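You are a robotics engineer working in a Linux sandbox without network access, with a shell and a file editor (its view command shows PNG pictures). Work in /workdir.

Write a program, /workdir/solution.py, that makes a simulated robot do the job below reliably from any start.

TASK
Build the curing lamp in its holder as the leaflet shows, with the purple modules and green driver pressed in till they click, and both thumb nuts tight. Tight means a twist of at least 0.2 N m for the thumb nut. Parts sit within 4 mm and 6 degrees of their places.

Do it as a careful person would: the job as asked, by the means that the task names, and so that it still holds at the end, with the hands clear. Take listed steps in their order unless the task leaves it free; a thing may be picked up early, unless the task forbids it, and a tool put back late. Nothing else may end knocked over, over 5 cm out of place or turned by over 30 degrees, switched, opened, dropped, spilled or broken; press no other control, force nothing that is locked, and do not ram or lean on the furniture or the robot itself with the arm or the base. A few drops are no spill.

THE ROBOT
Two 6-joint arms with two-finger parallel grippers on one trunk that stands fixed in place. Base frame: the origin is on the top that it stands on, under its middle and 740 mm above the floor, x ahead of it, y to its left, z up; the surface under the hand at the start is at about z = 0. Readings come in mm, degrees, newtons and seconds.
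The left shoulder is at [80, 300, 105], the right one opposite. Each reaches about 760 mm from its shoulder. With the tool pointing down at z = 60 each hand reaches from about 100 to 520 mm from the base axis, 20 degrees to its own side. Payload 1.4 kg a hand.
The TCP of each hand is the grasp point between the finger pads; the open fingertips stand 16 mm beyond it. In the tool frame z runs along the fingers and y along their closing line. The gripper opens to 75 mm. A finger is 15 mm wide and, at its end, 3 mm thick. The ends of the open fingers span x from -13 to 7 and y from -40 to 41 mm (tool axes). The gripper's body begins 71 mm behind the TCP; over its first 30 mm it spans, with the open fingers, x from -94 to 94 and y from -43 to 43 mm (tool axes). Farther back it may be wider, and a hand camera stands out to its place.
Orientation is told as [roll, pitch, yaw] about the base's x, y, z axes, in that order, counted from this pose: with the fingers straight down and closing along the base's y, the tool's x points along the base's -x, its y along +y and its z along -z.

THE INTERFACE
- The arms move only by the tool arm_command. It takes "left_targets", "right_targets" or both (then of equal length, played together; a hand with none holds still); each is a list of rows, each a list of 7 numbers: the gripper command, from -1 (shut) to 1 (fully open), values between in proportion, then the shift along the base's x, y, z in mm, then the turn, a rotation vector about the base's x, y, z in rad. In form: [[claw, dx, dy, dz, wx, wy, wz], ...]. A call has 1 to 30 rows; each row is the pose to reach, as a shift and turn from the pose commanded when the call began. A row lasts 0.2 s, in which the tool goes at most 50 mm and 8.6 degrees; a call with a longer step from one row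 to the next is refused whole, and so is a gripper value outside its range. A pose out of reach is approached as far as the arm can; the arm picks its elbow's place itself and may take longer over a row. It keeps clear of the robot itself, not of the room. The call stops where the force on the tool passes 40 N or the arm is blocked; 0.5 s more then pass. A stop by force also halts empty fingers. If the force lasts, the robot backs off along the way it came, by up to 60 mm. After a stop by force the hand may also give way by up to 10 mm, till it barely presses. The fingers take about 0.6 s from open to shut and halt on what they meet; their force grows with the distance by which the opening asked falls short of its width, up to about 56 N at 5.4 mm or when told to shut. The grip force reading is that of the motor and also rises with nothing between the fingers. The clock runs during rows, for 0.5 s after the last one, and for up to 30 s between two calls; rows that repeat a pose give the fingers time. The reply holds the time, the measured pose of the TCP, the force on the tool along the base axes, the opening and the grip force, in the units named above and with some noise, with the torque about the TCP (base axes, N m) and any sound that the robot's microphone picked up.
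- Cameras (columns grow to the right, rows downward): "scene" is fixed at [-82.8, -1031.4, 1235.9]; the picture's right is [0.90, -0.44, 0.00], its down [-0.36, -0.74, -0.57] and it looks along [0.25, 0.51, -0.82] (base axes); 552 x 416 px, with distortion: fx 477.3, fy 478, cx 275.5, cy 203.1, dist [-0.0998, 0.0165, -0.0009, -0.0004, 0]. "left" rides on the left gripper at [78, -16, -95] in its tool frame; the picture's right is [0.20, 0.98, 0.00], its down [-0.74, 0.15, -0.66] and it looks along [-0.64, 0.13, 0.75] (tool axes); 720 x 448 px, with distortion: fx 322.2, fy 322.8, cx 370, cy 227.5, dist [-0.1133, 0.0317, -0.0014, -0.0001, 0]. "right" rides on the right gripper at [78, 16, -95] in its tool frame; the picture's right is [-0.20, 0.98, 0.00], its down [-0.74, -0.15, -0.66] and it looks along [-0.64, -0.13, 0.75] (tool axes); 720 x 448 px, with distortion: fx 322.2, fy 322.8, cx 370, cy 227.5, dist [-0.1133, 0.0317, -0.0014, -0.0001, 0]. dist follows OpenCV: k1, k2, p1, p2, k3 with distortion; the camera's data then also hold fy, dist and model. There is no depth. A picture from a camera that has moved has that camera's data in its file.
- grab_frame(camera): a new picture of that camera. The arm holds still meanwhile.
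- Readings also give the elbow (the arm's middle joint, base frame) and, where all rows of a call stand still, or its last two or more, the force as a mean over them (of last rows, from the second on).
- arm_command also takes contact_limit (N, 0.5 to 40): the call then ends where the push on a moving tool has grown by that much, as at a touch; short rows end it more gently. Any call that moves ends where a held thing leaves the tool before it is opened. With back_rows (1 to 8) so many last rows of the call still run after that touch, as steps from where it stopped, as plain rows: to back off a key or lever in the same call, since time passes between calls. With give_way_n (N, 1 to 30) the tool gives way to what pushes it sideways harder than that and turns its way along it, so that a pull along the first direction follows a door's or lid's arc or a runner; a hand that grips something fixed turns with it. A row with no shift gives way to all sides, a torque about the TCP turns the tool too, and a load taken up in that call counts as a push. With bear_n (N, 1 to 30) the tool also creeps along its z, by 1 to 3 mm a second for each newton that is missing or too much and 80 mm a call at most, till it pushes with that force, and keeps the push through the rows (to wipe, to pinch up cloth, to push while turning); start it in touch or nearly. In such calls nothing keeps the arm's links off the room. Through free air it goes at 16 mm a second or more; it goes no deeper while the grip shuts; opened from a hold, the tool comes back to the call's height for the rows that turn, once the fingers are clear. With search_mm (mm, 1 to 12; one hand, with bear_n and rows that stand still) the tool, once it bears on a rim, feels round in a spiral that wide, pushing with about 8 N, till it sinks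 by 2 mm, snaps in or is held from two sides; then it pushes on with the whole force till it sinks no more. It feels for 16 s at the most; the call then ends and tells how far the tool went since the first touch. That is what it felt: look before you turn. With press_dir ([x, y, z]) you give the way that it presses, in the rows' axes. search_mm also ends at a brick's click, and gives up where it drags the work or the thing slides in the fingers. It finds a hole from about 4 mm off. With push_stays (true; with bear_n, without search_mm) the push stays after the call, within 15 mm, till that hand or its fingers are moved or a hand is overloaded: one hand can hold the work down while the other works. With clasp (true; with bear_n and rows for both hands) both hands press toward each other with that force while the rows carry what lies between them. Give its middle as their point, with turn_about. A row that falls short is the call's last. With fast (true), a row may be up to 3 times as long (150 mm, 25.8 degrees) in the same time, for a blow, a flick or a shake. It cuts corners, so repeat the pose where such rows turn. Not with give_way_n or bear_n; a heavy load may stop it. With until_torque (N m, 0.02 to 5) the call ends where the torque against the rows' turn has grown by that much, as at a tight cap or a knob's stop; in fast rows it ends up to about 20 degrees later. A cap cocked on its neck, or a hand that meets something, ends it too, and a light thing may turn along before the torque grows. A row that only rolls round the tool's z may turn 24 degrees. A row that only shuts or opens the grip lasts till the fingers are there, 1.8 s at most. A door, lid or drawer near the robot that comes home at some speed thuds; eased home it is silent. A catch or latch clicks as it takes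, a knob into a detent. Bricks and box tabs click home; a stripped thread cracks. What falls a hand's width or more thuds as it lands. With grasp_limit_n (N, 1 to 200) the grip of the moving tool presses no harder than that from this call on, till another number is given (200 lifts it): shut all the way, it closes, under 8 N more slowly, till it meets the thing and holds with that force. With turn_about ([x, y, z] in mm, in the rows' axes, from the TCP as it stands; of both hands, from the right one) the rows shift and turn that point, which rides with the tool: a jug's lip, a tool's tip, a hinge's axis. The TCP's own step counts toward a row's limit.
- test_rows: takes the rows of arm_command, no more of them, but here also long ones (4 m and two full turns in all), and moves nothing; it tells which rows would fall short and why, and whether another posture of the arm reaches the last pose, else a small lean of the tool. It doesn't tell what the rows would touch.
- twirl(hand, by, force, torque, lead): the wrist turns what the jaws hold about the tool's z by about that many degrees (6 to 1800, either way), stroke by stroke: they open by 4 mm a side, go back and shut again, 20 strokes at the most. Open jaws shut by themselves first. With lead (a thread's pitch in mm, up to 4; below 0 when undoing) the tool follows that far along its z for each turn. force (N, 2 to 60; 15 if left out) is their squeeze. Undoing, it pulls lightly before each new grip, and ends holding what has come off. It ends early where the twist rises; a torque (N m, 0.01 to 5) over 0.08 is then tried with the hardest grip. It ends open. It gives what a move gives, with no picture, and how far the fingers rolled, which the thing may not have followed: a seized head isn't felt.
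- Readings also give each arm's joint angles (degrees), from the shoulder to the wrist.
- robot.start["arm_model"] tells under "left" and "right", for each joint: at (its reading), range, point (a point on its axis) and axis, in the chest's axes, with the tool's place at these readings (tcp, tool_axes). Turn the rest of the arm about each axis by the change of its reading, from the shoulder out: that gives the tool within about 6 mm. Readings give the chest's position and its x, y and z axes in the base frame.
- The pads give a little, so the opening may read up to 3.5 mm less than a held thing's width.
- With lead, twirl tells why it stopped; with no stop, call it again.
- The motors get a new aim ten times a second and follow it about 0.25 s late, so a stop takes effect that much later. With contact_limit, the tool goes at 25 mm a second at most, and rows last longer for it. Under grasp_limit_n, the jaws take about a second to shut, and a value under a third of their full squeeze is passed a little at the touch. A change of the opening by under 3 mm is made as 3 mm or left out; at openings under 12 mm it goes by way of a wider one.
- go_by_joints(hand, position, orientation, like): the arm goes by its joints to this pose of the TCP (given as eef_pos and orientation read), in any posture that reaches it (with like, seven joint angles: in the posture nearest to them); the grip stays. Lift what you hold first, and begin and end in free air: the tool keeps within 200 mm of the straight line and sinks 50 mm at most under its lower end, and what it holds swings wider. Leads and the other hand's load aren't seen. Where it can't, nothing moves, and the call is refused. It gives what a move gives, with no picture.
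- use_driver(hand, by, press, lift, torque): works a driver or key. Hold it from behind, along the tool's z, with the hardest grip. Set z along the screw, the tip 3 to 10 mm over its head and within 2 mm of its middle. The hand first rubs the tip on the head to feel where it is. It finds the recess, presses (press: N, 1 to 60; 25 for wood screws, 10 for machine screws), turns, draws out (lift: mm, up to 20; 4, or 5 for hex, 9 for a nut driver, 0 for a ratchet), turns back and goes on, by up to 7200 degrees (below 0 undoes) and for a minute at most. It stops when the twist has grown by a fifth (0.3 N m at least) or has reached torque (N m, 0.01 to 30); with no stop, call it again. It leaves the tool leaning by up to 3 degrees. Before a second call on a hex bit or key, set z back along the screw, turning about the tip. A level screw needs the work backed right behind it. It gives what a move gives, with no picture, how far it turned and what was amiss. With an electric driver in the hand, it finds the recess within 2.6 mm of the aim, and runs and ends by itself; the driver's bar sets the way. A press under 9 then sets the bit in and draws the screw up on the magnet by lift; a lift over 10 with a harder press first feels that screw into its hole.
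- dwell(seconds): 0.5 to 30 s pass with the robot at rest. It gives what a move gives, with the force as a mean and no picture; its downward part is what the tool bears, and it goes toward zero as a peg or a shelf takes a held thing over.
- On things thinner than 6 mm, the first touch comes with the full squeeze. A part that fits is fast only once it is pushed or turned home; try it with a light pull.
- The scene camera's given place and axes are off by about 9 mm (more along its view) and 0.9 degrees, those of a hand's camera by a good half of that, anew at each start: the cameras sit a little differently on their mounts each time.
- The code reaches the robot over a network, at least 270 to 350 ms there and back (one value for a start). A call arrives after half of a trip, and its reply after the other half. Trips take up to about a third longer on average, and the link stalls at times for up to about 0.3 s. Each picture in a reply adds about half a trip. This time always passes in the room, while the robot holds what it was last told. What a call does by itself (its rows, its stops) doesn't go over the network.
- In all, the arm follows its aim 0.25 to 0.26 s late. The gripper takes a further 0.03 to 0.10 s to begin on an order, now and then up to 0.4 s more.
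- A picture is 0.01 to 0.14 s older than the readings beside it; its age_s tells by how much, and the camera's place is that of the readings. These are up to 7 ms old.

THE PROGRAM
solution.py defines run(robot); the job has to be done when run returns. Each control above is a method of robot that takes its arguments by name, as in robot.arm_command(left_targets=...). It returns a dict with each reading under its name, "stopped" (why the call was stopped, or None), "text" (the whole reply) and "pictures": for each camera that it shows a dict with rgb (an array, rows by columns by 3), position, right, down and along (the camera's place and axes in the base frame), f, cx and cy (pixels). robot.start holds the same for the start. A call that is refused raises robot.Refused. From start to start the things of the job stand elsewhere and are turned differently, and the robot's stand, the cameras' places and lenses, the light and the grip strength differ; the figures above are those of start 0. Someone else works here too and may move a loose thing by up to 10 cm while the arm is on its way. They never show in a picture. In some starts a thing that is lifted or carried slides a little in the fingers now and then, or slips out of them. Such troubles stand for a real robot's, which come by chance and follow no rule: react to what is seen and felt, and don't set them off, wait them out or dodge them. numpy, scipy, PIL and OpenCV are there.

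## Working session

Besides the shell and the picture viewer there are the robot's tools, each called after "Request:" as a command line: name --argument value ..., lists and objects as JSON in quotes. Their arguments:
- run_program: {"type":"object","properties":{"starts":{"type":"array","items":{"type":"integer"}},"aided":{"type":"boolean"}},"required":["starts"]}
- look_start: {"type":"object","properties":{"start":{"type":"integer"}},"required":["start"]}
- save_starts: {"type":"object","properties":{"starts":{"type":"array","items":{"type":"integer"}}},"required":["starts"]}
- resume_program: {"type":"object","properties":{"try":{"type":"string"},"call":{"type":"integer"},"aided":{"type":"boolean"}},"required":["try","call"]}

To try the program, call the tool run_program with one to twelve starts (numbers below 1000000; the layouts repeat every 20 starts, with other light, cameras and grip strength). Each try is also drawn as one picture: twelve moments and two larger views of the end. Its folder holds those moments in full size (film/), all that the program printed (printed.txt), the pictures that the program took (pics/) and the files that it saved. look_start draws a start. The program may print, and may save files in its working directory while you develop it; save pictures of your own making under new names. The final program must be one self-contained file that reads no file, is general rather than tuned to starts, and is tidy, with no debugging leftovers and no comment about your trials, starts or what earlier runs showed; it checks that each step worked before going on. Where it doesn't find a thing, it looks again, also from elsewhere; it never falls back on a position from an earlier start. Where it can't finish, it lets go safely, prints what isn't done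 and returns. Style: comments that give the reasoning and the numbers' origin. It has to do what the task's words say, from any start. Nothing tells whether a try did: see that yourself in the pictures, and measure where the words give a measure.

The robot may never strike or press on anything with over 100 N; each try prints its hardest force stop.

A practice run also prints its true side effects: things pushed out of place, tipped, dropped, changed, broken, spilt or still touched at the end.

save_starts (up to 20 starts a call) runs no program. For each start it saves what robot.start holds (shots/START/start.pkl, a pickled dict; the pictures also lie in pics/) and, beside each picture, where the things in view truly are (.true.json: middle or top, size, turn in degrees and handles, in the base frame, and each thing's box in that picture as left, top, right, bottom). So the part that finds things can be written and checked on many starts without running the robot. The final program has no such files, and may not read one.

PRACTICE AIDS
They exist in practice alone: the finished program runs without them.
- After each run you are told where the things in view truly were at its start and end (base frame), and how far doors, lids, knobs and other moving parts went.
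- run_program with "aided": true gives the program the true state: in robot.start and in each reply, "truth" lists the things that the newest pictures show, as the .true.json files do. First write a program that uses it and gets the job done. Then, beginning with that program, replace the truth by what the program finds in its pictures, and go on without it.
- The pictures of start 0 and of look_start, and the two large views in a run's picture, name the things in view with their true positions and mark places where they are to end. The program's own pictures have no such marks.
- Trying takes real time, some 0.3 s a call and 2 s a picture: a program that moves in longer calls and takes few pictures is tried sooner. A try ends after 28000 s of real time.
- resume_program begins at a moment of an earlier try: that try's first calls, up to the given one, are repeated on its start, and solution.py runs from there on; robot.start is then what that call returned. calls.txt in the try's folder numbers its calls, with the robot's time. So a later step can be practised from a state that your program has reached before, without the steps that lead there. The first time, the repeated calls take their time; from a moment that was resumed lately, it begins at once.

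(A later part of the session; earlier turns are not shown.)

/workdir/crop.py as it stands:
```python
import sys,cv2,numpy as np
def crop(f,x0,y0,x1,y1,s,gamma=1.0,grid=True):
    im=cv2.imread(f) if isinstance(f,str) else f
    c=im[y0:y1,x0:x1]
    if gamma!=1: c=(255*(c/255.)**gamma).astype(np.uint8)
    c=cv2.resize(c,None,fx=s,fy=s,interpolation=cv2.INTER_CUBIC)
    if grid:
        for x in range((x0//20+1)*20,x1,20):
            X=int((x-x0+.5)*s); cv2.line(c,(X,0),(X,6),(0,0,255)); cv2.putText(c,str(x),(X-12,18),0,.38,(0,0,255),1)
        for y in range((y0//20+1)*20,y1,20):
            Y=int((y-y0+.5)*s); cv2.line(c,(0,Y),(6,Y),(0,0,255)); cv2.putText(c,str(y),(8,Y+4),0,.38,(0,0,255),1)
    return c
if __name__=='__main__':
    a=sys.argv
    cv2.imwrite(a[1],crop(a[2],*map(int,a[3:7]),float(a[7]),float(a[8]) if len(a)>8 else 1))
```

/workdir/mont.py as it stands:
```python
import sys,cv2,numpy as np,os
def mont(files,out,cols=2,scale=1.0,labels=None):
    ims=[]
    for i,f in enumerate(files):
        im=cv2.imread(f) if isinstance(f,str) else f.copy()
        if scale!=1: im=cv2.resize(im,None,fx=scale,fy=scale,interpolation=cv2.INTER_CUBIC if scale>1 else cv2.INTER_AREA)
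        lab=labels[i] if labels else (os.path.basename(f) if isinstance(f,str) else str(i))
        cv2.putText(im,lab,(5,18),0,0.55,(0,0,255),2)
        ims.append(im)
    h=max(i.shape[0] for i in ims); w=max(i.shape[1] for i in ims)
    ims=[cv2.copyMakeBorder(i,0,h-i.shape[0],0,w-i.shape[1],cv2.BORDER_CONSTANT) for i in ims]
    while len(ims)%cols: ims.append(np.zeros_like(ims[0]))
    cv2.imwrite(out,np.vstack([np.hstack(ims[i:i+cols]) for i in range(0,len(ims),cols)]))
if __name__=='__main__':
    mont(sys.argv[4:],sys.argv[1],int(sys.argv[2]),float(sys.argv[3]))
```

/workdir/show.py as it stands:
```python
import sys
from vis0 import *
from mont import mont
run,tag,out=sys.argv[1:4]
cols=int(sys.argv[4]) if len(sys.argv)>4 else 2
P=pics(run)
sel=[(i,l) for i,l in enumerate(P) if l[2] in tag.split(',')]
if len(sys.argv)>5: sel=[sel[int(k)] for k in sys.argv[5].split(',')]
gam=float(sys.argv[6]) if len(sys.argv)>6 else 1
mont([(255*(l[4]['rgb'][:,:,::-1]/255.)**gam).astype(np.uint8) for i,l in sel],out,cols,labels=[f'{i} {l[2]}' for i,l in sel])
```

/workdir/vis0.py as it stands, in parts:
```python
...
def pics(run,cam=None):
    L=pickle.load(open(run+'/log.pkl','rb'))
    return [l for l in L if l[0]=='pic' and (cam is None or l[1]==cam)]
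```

```bash
cd /workdir && python -c "
from vis0 import *
P=pics('runs/005_start18')
for i,l in enumerate(P): print(i,l[1],l[2],l[3][l[1]+'_eef_pos'],l[3][l[1]+'_orientation'],l[3][l[1]+'_grip_width'])
import json
print(json.dumps(P[8][5],indent=0)[:3000])
"; cat ba_base.py kcal0.py
```

```text
0 left trayL [303.5, 329.9, 158.7] [-0.2, -0.3, 0.3] 75.0
1 left grip [398.4, 416.8, 151.6] [0.5, -9.7, 0.2] 75.0
2 left grip [398.3, 417.6, 151.7] [0.4, -9.8, -0.1] 60.0
3 left grip [398.6, 417.5, 151.7] [0.3, -9.9, -0.1] 45.0
4 left grip [398.8, 417.7, 151.7] [0.2, -10.0, 0.0] 30.0
5 left grip [399.1, 417.6, 151.6] [0.3, -9.9, -0.1] 15.0
6 left grip [399.1, 417.8, 151.6] [0.3, -9.9, 0.0] 0.0
7 left housing [388.5, 366.1, 101.3] [-0.6, -0.2, -0.3] 75.0
8 left housing [385.2, 384.5, 97.0] [0.1, 0.5, 39.4] 75.0
9 left housing [361.5, 365.7, 99.0] [0.5, 0.3, 79.3] 75.0
10 left housing [371.6, 433.9, 102.7] [-0.3, -0.4, 80.1] 75.0
11 left housing [350.7, 316.3, 99.3] [0.3, 0.4, 79.8] 75.0
12 left housing [361.0, 364.5, 99.3] [-0.2, -0.1, 40.1] 75.0
13 left housing [360.5, 366.3, 100.0] [-0.1, -0.1, 0.8] 75.0
14 left housing [381.7, 345.5, 101.3] [0.1, -0.1, -44.4] 75.0
15 left housing [356.3, 307.8, 97.7] [-0.4, -0.1, -94.5] 75.0
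16 left housing [362.7, 404.6, 100.5] [0.1, 0.4, -94.7] 75.0
17 left housing [359.1, 366.8, 99.7] [0.2, -0.2, -45.2] 75.0
18 left refl [301.9, 377.9, 98.1] [-0.3, 0.4, -10.6] 75.0
19 left refl [303.7, 376.8, 89.0] [0.0, -0.2, -10.0] 75.0
20 left refl [274.8, 381.5, 75.7] [0.3, -24.7, -9.8] 75.0
21 left refl [300.8, 387.4, 88.1] [-0.5, -0.3, 29.7] 75.0
22 left refl [290.6, 397.8, 87.1] [0.1, 0.3, 74.3] 75.0
23 left refl [298.8, 388.7, 87.7] [-0.2, 0.1, 30.6] 75.0
24 left refl [293.7, 376.9, 87.7] [-0.4, 0.2, -9.2] 75.0
25 left refl [283.3, 377.6, 65.2] [-0.5, 0.5, -10.0] 75.0
26 left mod [219.9, 390.1, 59.5] [-0.2, 0.2, -10.1] 75.0
27 left mod [219.0, 389.8, 42.9] [0.1, -0.3, -10.1] 75.0
28 left mod [217.6, 391.0, 50.9] [0.0, -19.5, -9.6] 75.0
29 left mod [216.5, 390.3, 53.7] [-0.4, -0.2, 19.9] 75.0
30 left mod [218.3, 391.0, 58.5] [0.0, 0.1, 59.4] 75.0
31 left mod [225.1, 393.5, 68.6] [-0.1, 0.0, 20.7] 75.0
32 left base [300.0, 200.3, 150.0] [-0.2, -0.4, -44.4] 75.0
33 left base [309.6, 132.7, 150.2] [0.0, -4.6, -79.3] 75.0
34 left base [328.6, 119.9, 150.1] [-0.2, -5.2, -45.4] 75.0
35 left base [310.1, 62.6, 149.4] [0.2, -5.1, -79.6] 75.0
36 left base [340.0, 78.3, 147.7] [-0.1, -9.3, -30.4] 75.0
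37 left base [302.7, 168.9, 159.5] [0.2, -5.0, -59.9] 75.0
38 left base [300.7, 299.4, 159.5] [-0.1, -0.2, -0.4] 75.0
39 right trayR [321.0, -280.4, 149.2] [0.2, 0.1, 0.3] 75.0
40 right hood [412.7, -251.5, 78.0] [0.1, -0.2, 9.4] 75.0
41 right hood [406.0, -233.3, 71.6] [0.5, 0.4, 49.6] 75.0
42 right hood [387.3, -253.8, 73.3] [0.3, 0.0, 99.8] 75.0
43 right hood [375.3, -184.9, 75.8] [-0.4, -0.3, 100.3] 75.0
44 right hood [397.2, -303.2, 73.0] [0.5, 0.0, 99.9] 75.0
45 right hood [385.3, -256.2, 75.0] [-0.1, -0.4, 50.1] 75.0
46 right hood [385.0, -254.0, 75.6] [0.0, -0.2, 10.6] 75.0
47 right hood [410.6, -271.6, 76.8] [0.2, -0.2, -34.4] 75.0
48 right hood [397.2, -313.6, 73.1] [-0.3, -0.1, -79.4] 75.0
49 right hood [379.6, -216.9, 70.5] [-0.3, 0.0, -79.6] 75.0
50 right hood [384.7, -254.5, 75.3] [0.2, -0.3, -35.1] 75.0
51 right lens [338.6, -265.7, 73.4] [0.0, 0.1, 9.5] 75.0
52 right lens [317.2, -268.4, 74.1] [0.0, -19.7, 9.8] 75.0
53 right lens [327.0, -252.6, 73.6] [0.1, -0.4, 54.3] 75.0
54 right lens [319.8, -267.7, 74.9] [0.3, -0.1, 99.5] 75.0
55 right lens [307.9, -222.2, 74.4] [0.3, -0.1, 99.9] 75.0
56 right lens [315.6, -268.0, 74.7] [0.0, 0.1, 50.6] 75.0
57 right lens [318.5, -268.1, 73.5] [-0.2, 0.3, -29.3] 75.0
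58 right lens [318.9, -268.0, 74.0] [-0.3, 0.0, -79.4] 75.0
59 right lens [316.0, -268.4, 75.0] [0.1, 0.0, -30.7] 75.0
60 right driver [248.9, -205.6, 79.8] [0.1, 0.0, 9.7] 75.0
61 right driver [227.7, -208.7, 80.9] [0.3, -19.8, 10.1] 75.0
62 right driver [242.4, -200.5, 78.5] [-0.1, -0.2, 54.6] 75.0
63 right driver [237.5, -197.9, 80.2] [-0.3, -0.2, 99.6] 75.0
64 right driver [235.2, -209.2, 79.1] [0.0, 0.3, 50.5] 75.0
65 right driver [248.3, -211.9, 79.6] [0.0, -0.1, -29.7] 75.0
66 right driver [240.1, -216.7, 80.3] [0.1, 0.0, -79.4] 75.0
67 right driver [234.3, -210.1, 78.8] [-0.2, 0.2, -30.5] 75.0
68 right nut [265.4, -357.7, 61.4] [-0.5, -0.5, 9.9] 75.0
69 right nut [264.6, -358.3, 46.9] [-0.4, -0.5, 9.8] 75.0
70 right nut [264.3, -357.6, 56.0] [-0.3, -19.5, 10.1] 75.0
71 right nut [271.8, -360.9, 64.0] [0.3, -0.2, -29.5] 75.0
72 right nut [281.0, -355.1, 69.6] [0.0, -0.2, 9.2] 75.0
73 right base [299.2, -120.5, 149.9] [0.1, -0.1, 44.5] 75.0
74 right base [308.3, -62.6, 151.0] [-0.2, -5.0, 79.5] 75.0
75 right base [327.5, -41.3, 150.8] [0.1, -8.0, 45.4] 75.0
76 right base [309.6, 18.5, 152.7] [-0.4, -12.1, 79.6] 75.0
77 right base [337.0, 0.3, 146.5] [0.1, -13.2, 30.5] 75.0
78 right base [301.0, -88.0, 158.3] [-0.1, -4.6, 59.7] 75.0
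79 right base [302.2, -300.1, 159.1] [0.2, -0.3, 0.3] 75.0
80 right grip [379.8, -480.2, 155.2] [-0.3, -10.1, -29.7] 75.0
81 right grip [380.6, -480.4, 155.3] [-0.3, -10.3, -29.9] 60.0
82 right grip [380.3, -480.1, 155.2] [-0.2, -10.2, -29.8] 45.0
83 right grip [381.0, -480.8, 155.2] [-0.2, -10.4, -29.8] 30.0
84 right grip [380.7, -480.4, 155.1] [-0.2, -10.3, -29.8] 15.0
85 right grip [380.7, -480.3, 155.1] [-0.2, -10.2, -29.8] 0.0
[
{
"name": "reflector",
"centre": [
300.0,
447.0,
18.0
],
"size": [
33.0,
33.0,
28.0
],
"yaw": -100.0,
"tilt": 0,
"foot_top_z": [
4.0,
32.0
]
},
{
"name": "reflector",
"centre": [
288.0,
378.0,
18.0
],
"size": [
33.0,
33.0,
28.0
],
"yaw": -100.0,
"tilt": 0,
"foot_top_z": [
4.0,
32.0
]
},
{
"name": "reflector",
"centre": [
276.0,
309.0,
18.0
],
"size": [
33.0,
33.0,
28.0
],
"yaw": -100.0,
"tilt": 0,
"foot_top_z": [
4.0,
32.0
]
},
{
"name": "lamp housing",
"centre": [
361.0,
366.0,
32.0
],
"size": [
184.0,
50.0,
56.0
],
"yaw": -100.0,
"tilt": 0,
"foot_top_z": [
4.0,
61.0
]
},
{
"name": "rod lens",
"centre": [
318.0,
-268.0,
22.0
],
"size": [
20.0,
20.0,
135.0
],
"yaw": 11.0,
"tilt": 90,
"foot_top_z": [
12.0,
32.0
]
},
{
"name": "glare hood",
"centre": [
387.0,
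-255.0,
16.0
],
"size": [
184.0,
50.0,
24.0
],
"yaw": -79.0,
"tilt": 0,
"foot_top_z": [
4.0,
29.0
]
},
{
"name": "light module",
"centre": [
234.0,
458.0,
11.0
],
"size": [
24.0,
24.0,
14.0
],
"yaw": -100.0,
"tilt": 0,
"foot_top_z": [
4.0,
18.0
]
},
{
"name": "light module",
"centre": [
222.0,
389.0,
11.0
],
"size": [
24.0,
24.0,
14.0
],
"yaw": -100.0,
"tilt": 0,
"foot_top_z": [
4.0,
18.0
]
},
{
"name": "light module",
"centre": [
210.0,
320.0,
11.0
],
"size": [
24.0,
24.0,
14.0
],
"yaw": -100.0,
"tilt": 0,
"foot_top_z": [
4.0,
18.0
]
},
{
"name": "thumb nut",
"centre": [
250.0,
-286.0,
12.0
],
"size": [
26.0,
26.0,
16.0
],
"yaw": -79.0,
"tilt": 0,
"foot_top_z": [
4.0,
20.0
]
},
{
"name": "thumb nut",
"centre": [
263.0,
-355.0,
12.0
],
"size": [
26.0,
26.0,
16.0
],
"yaw": -79.0,
"tilt": 0,
"foot_top_z": [
4.0,
20.0
]
},
{
"name": "driver block",
"centre": [
240.0,
-206.0,
22.0
],
"size": [
26.0,
44.0,
36.0
],
"yaw": -79.0,
"tilt": 0,
"foot_top_z": [
4.0,
40.0
]
},
{
"name": "kitting tray",
"centre": [
296.0,
377.0,
7.0
],
"size": [
250.0,
240.0,
14.0
],
"yaw": -100.0,
"tilt": 0,
"foot_top_z": [
0.0,
14.0
]
},
{
"name": "lens cradle",
"centre": [
318.0,
-268.0,
12.0
],
"size": [
100.0,
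36.0,
16.0
],
"yaw": -79.0,
"tilt": 0,
"foot_top_z": [
4.0,
20.0
]
},
{
"name": "kitting tray",
"centre": [
323.0,
-267.0,
7.0
],
"size": [
250.0,
240.0,
14.0
],
"yaw": -79.0,
"tilt": 0,
"foot_top_z": [
0.0,
14.0
]
},
{
"name": "finned lamp base",
"centre": [
310.0,
50.0,
60.0
],
"size": [
250.0,
56.0,
107.0
],
"yaw": -90.0,
"tilt": 0,
"foot_top_z": [
6.0,
113.0
]
}
]
from edge0 import *
from mont import mont
G0=dict(zt=45.7,y0=20,pitch=40,gro=7.8,gri=4.9,ro=15.85,ri=12.75,rh=3.75,dy=-105,fxo=25.7,fyo=16.5,fxi=23,fyi=14.1,fh=4.5,px=10.5,pa=2.4,pb=6.8,hx=45,hy=154.5,hz=6,sy=78,sr=3,tx=28,ty=124)
def model(g,eye):
    e=E();zt=g['zt']
    for k in (-1,0,1):
        y=g['y0']+k*g['pitch']
        e.circle([0,y,zt+.2],g['gro'],-1,GOLD,'gro');e.circle([0,y,zt+.2],g['gri'],1,GOLD,'gri',16)
        near=lambda P,u: np.sum((eye-P)*u,1)>0
        far=lambda P,u: ~near(P,u)
        e.circle([0,y,zt],g['ro'],1,LUM,'ro',32,near);e.circle([0,y,zt+g['rh']],g['ro'],1,LUM,'rot',32,far)
        e.circle([0,y,zt],g['ri'],-1,LUM,'ri',32,far);e.circle([0,y,zt+g['rh']],g['ri'],-1,LUM,'rit',32,near)
    def rect(c,a,b,z,sign,W,name,n,sel=None):
        for N,p,q in (([1,0,0],(a,-b),(a,b)),([-1,0,0],(-a,-b),(-a,b)),([0,1,0],(-a,b),(a,b)),([0,-1,0],(-a,-b),(a,-b))):
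            p=np.array([c[0]+p[0],c[1]+p[1],z]);q=np.array([c[0]+q[0],c[1]+q[1],z]);N=np.array(N)
            nr=(eye-p)@N>0
            k=.12*(q-p) if np.linalg.norm(q-p)<100 else .02*(q-p)
            e.line(p+k,q-k,sign*N,W,name,n[0] if N[0] else n[1],None if sel is None else nr==sel)
    rect((0,g['dy']),g['fxo'],g['fyo'],zt,1,LUM,'fo',(6,10),True)
    rect((0,g['dy']),g['fxo'],g['fyo'],zt+g['fh'],1,LUM,'fot',(6,10),False)
    rect((0,g['dy']),g['fxi'],g['fyi'],zt,-1,LUM,'fi',(6,10),False)
    rect((0,g['dy']),g['fxi'],g['fyi'],zt+g['fh'],-1,LUM,'fit',(6,10),True)
    for sx in (-1,1): rect((sx*g['px'],g['dy']),g['pa'],g['pb'],zt+.2,-1,GOLD,'pad',(4,2))
    rect((0,0),g['tx'],g['ty'],zt,1,BLUE,'top',(40,10),False)
    rect((0,0),g['hx'],g['hy'],g['hz'],1,BLUE,'hold',(40,12),False)
    rect((0,0),g['hx'],g['hy'],0,1,BLUE,'holdb',(40,12),True)
    e.done()
    # holder edges hidden behind the lamp's body
    k=(zt-e.P[:,2])/(eye[2]-e.P[:,2]);X=e.P+k[:,None]*(eye-e.P)
    e.V&=~((e.P[:,2]<10)&(np.abs(X[:,0])<30)&(np.abs(X[:,1])<127))
    for f in (.3,.6):
        X=e.P+f*k[:,None]*(eye-e.P);e.V&=~((e.P[:,2]<10)&(np.abs(X[:,0])<30)&(np.abs(X[:,1])<127))
    return e
def fingermask(cam):
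    g=cv2.GaussianBlur(cam.rgb.max(2),(0,0),1.5)
    m=np.zeros(g.shape,np.uint8)
    cv2.fillPoly(m,[np.array([[268,185],[292,215],[305,448],[80,448],[130,335]]),np.array([[468,148],[452,180],[495,448],[700,448],[700,340]])],1)
    return m
def fit_pose(cam,g,rngs=(30,20,12,8,5,3,2,2)):
    img=cam.rgb.astype(np.float32);m=fingermask(cam)
    for r in rngs:
        e=model(g,cam.pos);uv,n=normals(cam,e)
        d,st=search(img,uv,n,e.W,r)
        ij=np.clip(np.round(uv).astype(int),0,[719,447])
        use=e.V&(st>8)&(m[ij[:,1],ij[:,0]]==0)
        tg=uv+d[:,None]*n
        f=lambda x: np.sum((cam.moved(x*[1,1,1,.005,.005,.005]).proj(e.P[use])-tg[use])*n[use],1)
        x=least_squares(f,np.zeros(6),loss='cauchy',f_scale=max(.4,r/5)).x
        cam=cam.moved(x*[1,1,1,.005,.005,.005])
    res=np.sum((cam.proj(e.P)-tg)*n,1)
    return cam,e,use&(np.abs(res)<1.5),tg,n,res
def gold_init(cam,g):
    """shift/turn the camera so that gold blobs meet the model"""
    im=cv2.GaussianBlur(cam.rgb.astype(np.float32),(0,0),1)
    gd=im@GOLD
    m=((gd>25)&(im[...,1]>.68*im[...,0])).astype(np.uint8)
    n,lab,st,ce=cv2.connectedComponentsWithStats(m)
    pts=cam.plane(ce[1:][st[1:,4]>25],g['zt'])[:,:2]
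    M=np.array([[0,g['y0']+k*g['pitch']] for k in(-1,0,1)]+[[-g['px'],g['dy']],[g['px'],g['dy']]])
    best=(1e9,)
    for yaw in np.radians(np.arange(-8,9,1)):
        Rz=Rot.from_rotvec([0,0,yaw]).as_matrix()[:2,:2]
        q=(pts-cam.pos[:2])@Rz.T+cam.pos[:2]
        for p in q:
            for mm in M:
                t=mm-p
                if np.linalg.norm(t)>22: continue
                c=np.minimum(np.linalg.norm((q+t)[:,None]-M[None],axis=2).min(0),8).sum()+.05*np.linalg.norm(t)+2*abs(yaw)
                if c<best[0]: best=(c,yaw,t)
    return cam if len(best)==1 else cam.moved(np.r_[best[2],0,0,0,best[1]])
if __name__=='__main__':
    g=dict(G0);C=[];meta=[]
    for run in ('runs/004_start0','runs/004_start3'):
        for l in pics(run,'right'):
            if l[2]!='base': continue
            c=Cam(l[4]);c.pos=c.pos-[310,-300,0];meta.append((run,l[3],c))
            C.append(gold_init(c,g))
    keys=[k for k in g if k not in('sy','sr','pitch')]
    for it in range(3):
        F=[fit_pose(c,g,(12,8,5,3) if it==0 else (5,3,2)) for c in C]
        good=[i for i,f in enumerate(F) if f[2].sum()>150]
        print([int(f[2].sum()) for f in F])
        # Gauss-Newton over geometry with the poses eliminated
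        for rep in range(3):
            H=np.eye(len(keys))*.01;b=np.zeros(len(keys));keep=[]
            for i in good:
                cam,e,use,tg,n,res=F[i]
                r=lambda cam,g: np.sum((cam.proj(model(g,F[i][0].pos).P[use])-tg[use])*n[use],1)
                r0=r(cam,g);w=1/np.sqrt(1+(r0/.5)**2)
                Jp=np.array([(np.sum((cam.moved(np.eye(6)[k]*1e-4).proj(e.P[use])-cam.proj(e.P[use]))*n[use],1))/1e-4 for k in range(6)]).T*w[:,None]
                Jg=np.array([(r(cam,{**g,k:g[k]+.01})-r0)/.01 for k in keys]).T*w[:,None]
                Pp=np.linalg.pinv(Jp);Jg2=Jg-Jp@(Pp@Jg);r2=r0*w-Jp@(Pp@(r0*w))
                H+=Jg2.T@Jg2;b+=Jg2.T@r2
            dg=-np.linalg.solve(H,b)
            for k,v in zip(keys,dg): g[k]+=v
        C=[f[0] for f in F]
        print({k:round(float(v),2) for k,v in g.items()})
    F=[fit_pose(c,g,(3,2)) for c in C]
    for f,m in zip(F,meta):
        c0=m[2];c=f[0]
        print(m[0][-1],np.array(m[1]['right_joint angles']),int(f[2].sum()),round(float(np.std(f[5][f[2]])),2),'dpos',c.pos-c0.pos,'drot',np.degrees(Rot.from_matrix(c.R@c0.R.T).as_rotvec()))
    pickle.dump((g,[(m[0],m[1],m[2].pos,m[2].R,f[0].pos,f[0].R,int(f[2].sum())) for f,m in zip(F,meta)]),open('ba1.pkl','wb'))
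    mont([draw(F[i][0],F[i][1],F[i][2],2,box=(0,0,720,300)) for i in (0,18,7,30)],'v/a.png',1)
from vis0 import *
from kin0 import Kin,D
from scipy.optimize import least_squares
g,data=pickle.load(open('ba1.pkl','rb'))
for run in ('runs/004_start0','runs/004_start3'):
    L=pickle.load(open(run+'/log.pkl','rb'))
    k=Kin(L[0][1]['arm_model']['right'],np.array([0,0,105.]))
    dd=[d for d in data if d[0]==run and d[6]>300]
    Q=[];T=[]
    for d in dd:
        r=d[1];q=np.array(r['right_joint angles'])[k.idx]
        pm=np.array(r['right_eef_pos']);Rm=Rot.from_euler('xyz',r['right_orientation'],degrees=True).as_matrix()@D
        q,_=k.ik(pm,Rm,q);Q.append(q)
        T.append((Rm.T@(d[2]+[310,-300,0]-pm),Rm.T@d[3]))
    pc=np.mean([t[0] for t in T],0);Rc=Rot.from_matrix([t[1] for t in T]).mean().as_matrix()
    print('nominal cam in tool',pc,np.std([t[0] for t in T],0))
    def res(x,raw=False):
        o=[]
        for q,d in zip(Q,dd):
            p,R=k.fk(q+x[:6])
            cp=p+R@(pc+x[6:9]);cR=R@Rot.from_rotvec(np.radians(x[9:12])).as_matrix()@Rc
            P=(d[4]*(1+x[15]/100)+[310,-300,0]+x[12:15])
            dr=Rot.from_matrix(cR@d[5].T).as_rotvec()
            # compare at a point 150 mm along the view, where the picture pins the pose best
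            o.append(np.r_[cp+150*cR[:,2]-P-150*d[5][:,2],np.degrees(dr)*(1 if raw else 2)])
        if raw: return np.array(o)
        return np.r_[np.ravel(o),x[:6]*.1,x[6:9]*.05,x[9:12]*.3,x[12:15]*[3,3,.5],x[15]*.3]
    x=least_squares(res,np.zeros(16),loss='soft_l1').x
    print(run,'dq',x[:6],'cam',x[6:12],'base',x[12:15],'scale',x[15])
    print(res(x,True));print(res(x,True).std(0))
```

View /workdir/start0/pics/000_scene.png

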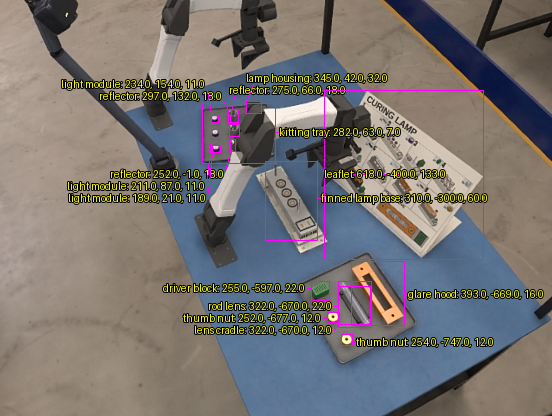

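```bash
cd /workdir && python show.py runs/005_start18 housing v/a.png 2 0,1,2,3,5,7 0.6 && python show.py runs/005_start18 refl,mod v/b.png 2 1,2,3,7,9,10
```

```text
(no output)
```

View /workdir/v/a.png

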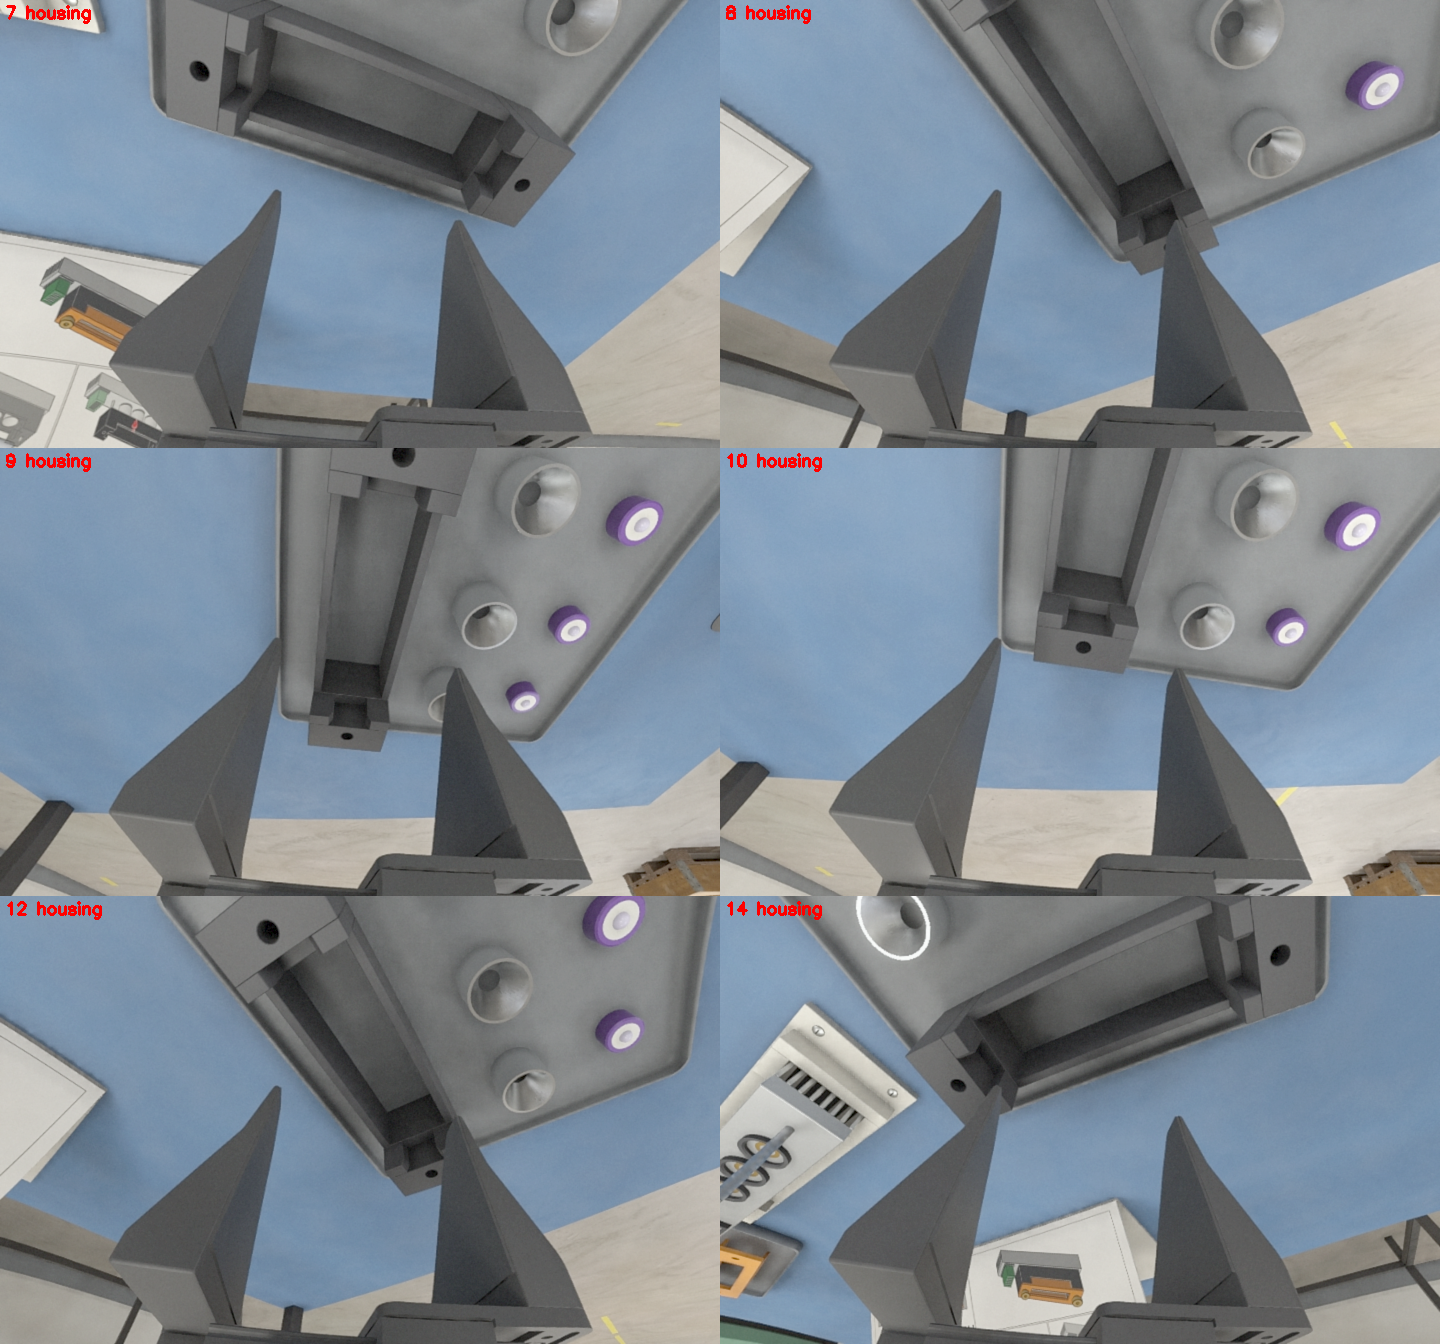

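View /workdir/v/b.png

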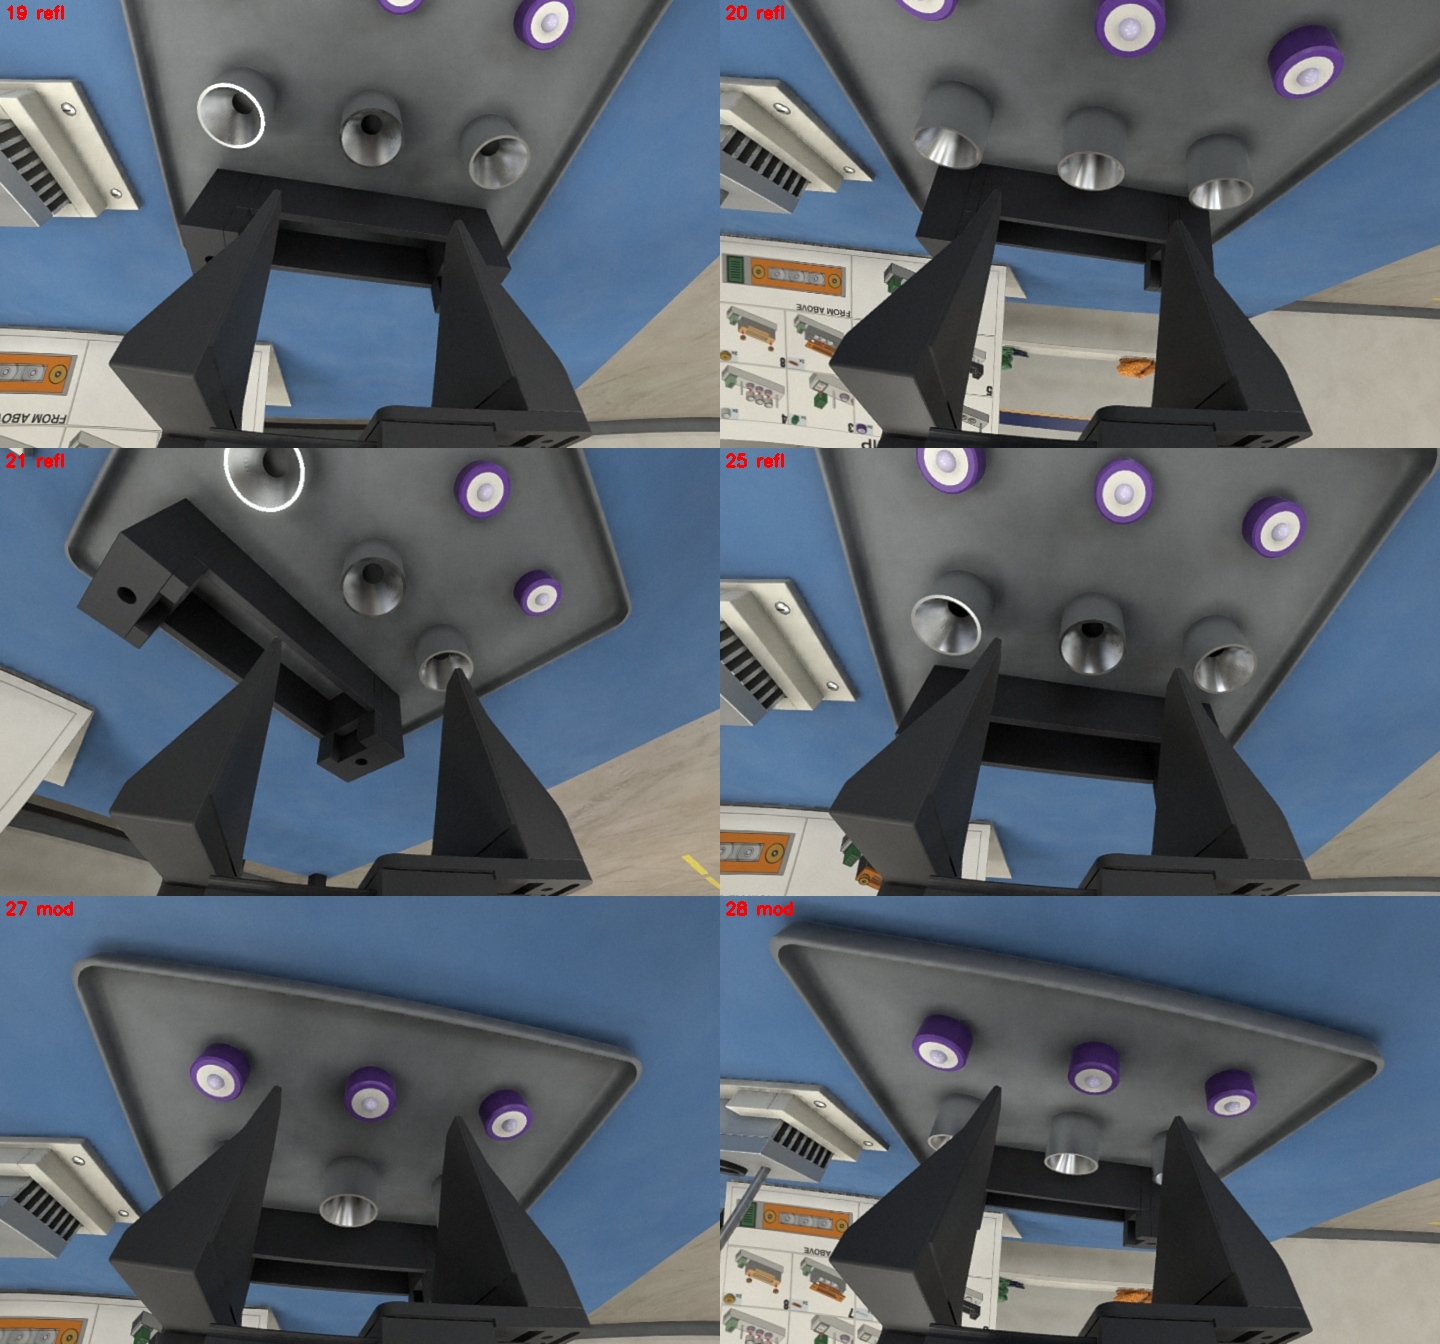

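```bash
cd /workdir && python show.py runs/005_start18 hood,lens v/a.png 2 0,1,2,7,11,14 0.8 && python show.py runs/005_start18 driver,nut,base v/b.png 2 6,8,15,16,20,22 0.8
```

```text
(no output)
```

View /workdir/v/a.png

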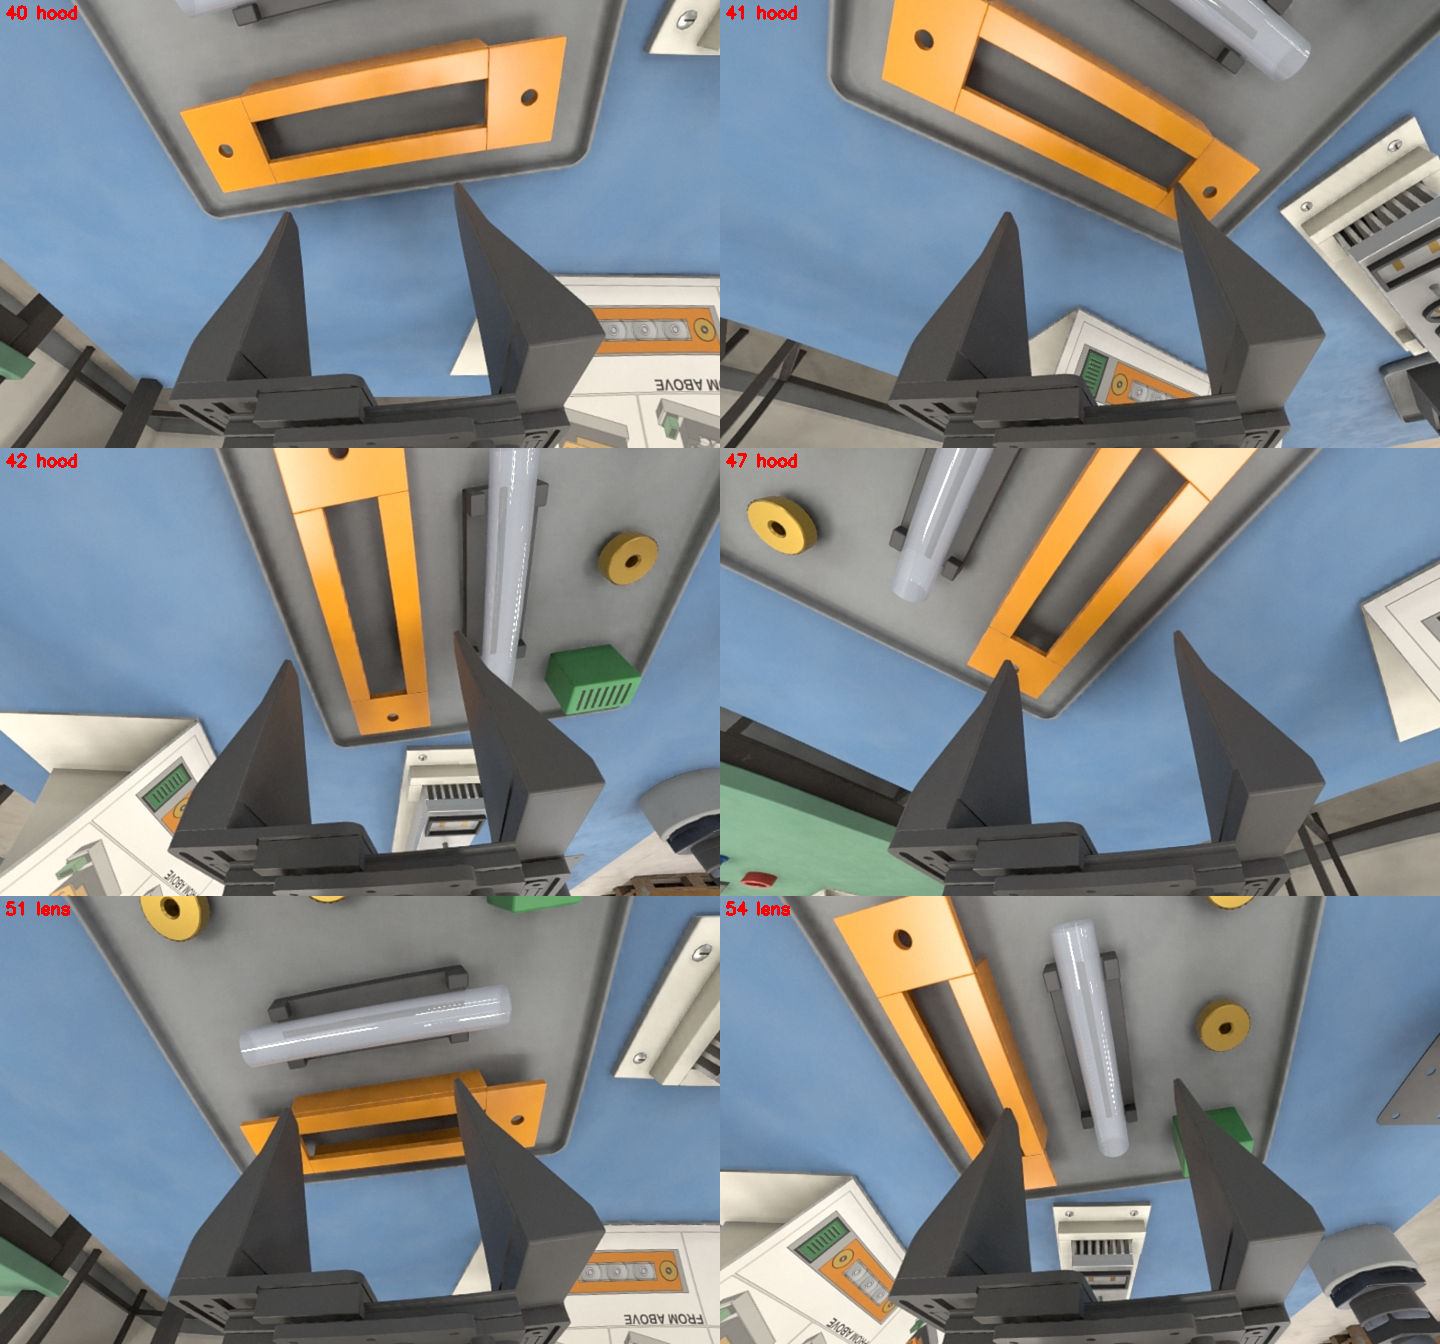

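View /workdir/v/b.png

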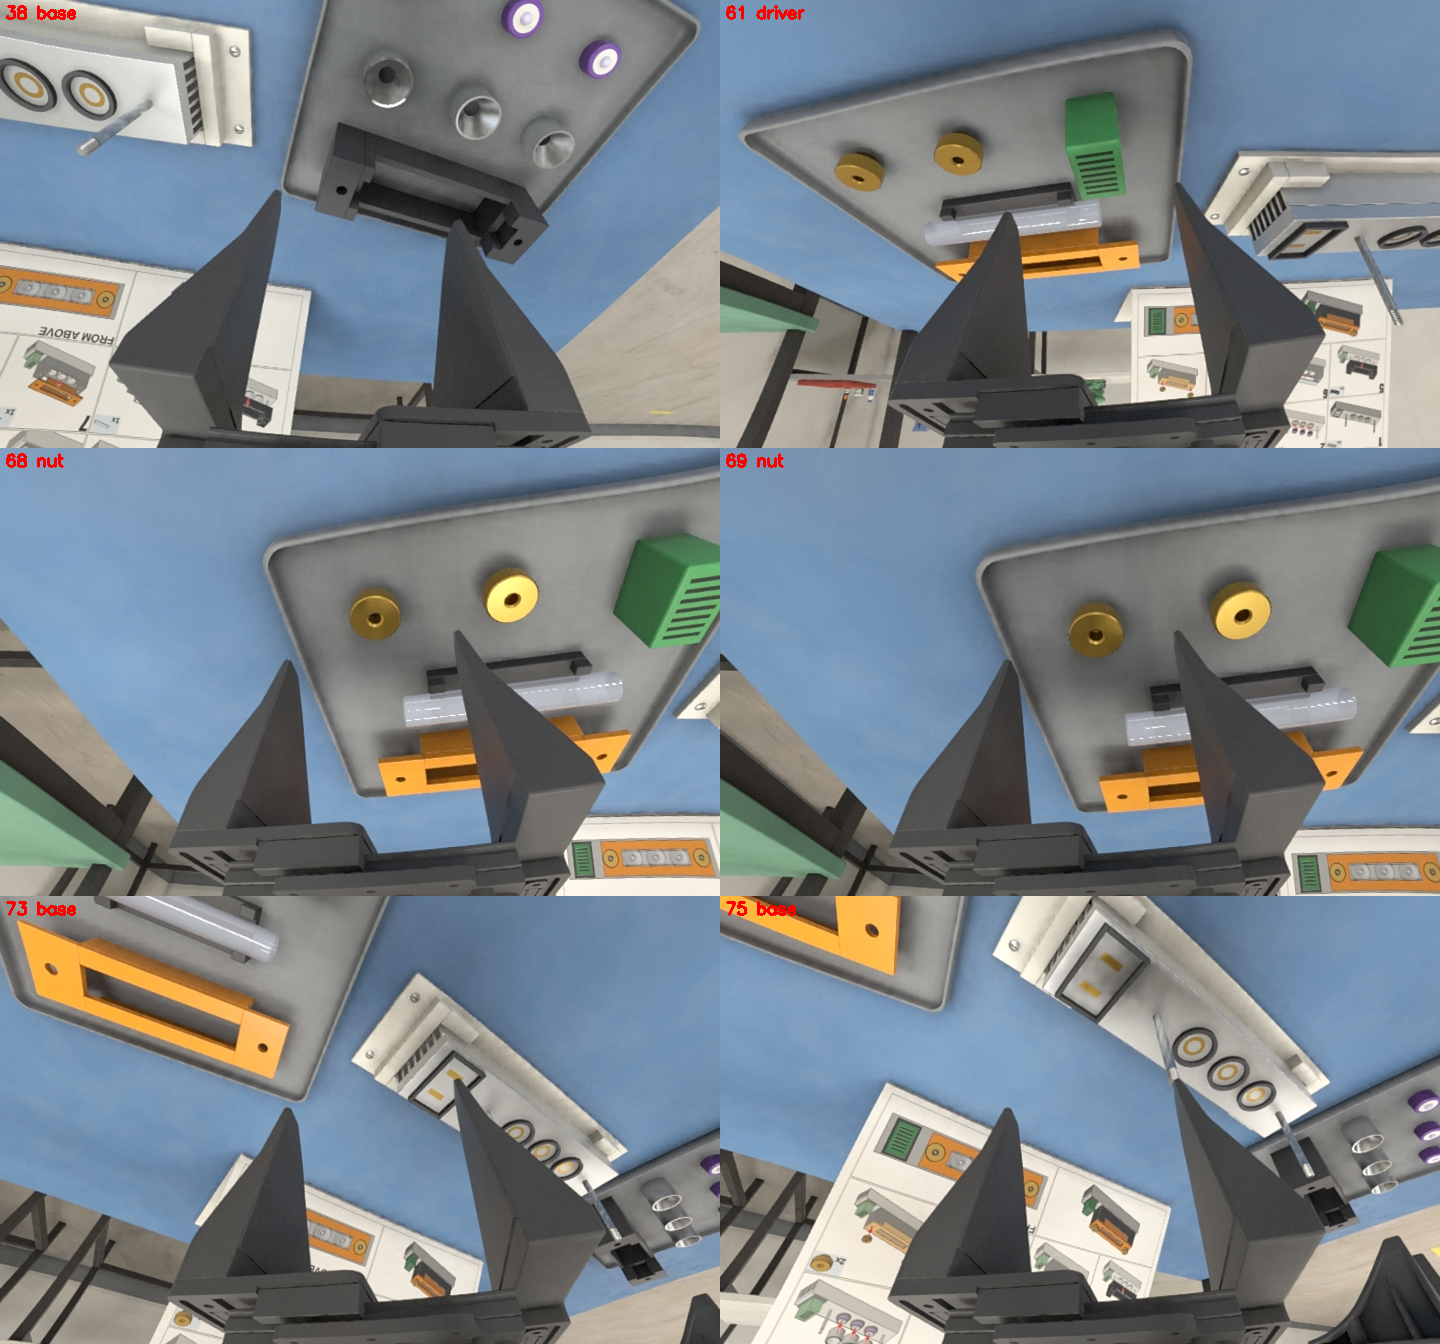

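```bash
cd /workdir && python -c "
from vis0 import *
from crop import crop
from mont import mont
P=pics('runs/005_start18')
mont([crop(P[i][4]['rgb'][:,:,::-1].copy(),90,160,620,448,2.6,0.45) for i in (1,80)],'v/a.png',1)
mont([crop(P[i][4]['rgb'][:,:,::-1].copy(),200,160,520,448,2.2,0.45) for i in (4,6,83,85)],'v/b.png',2)
"
```

```text
(no output)
```

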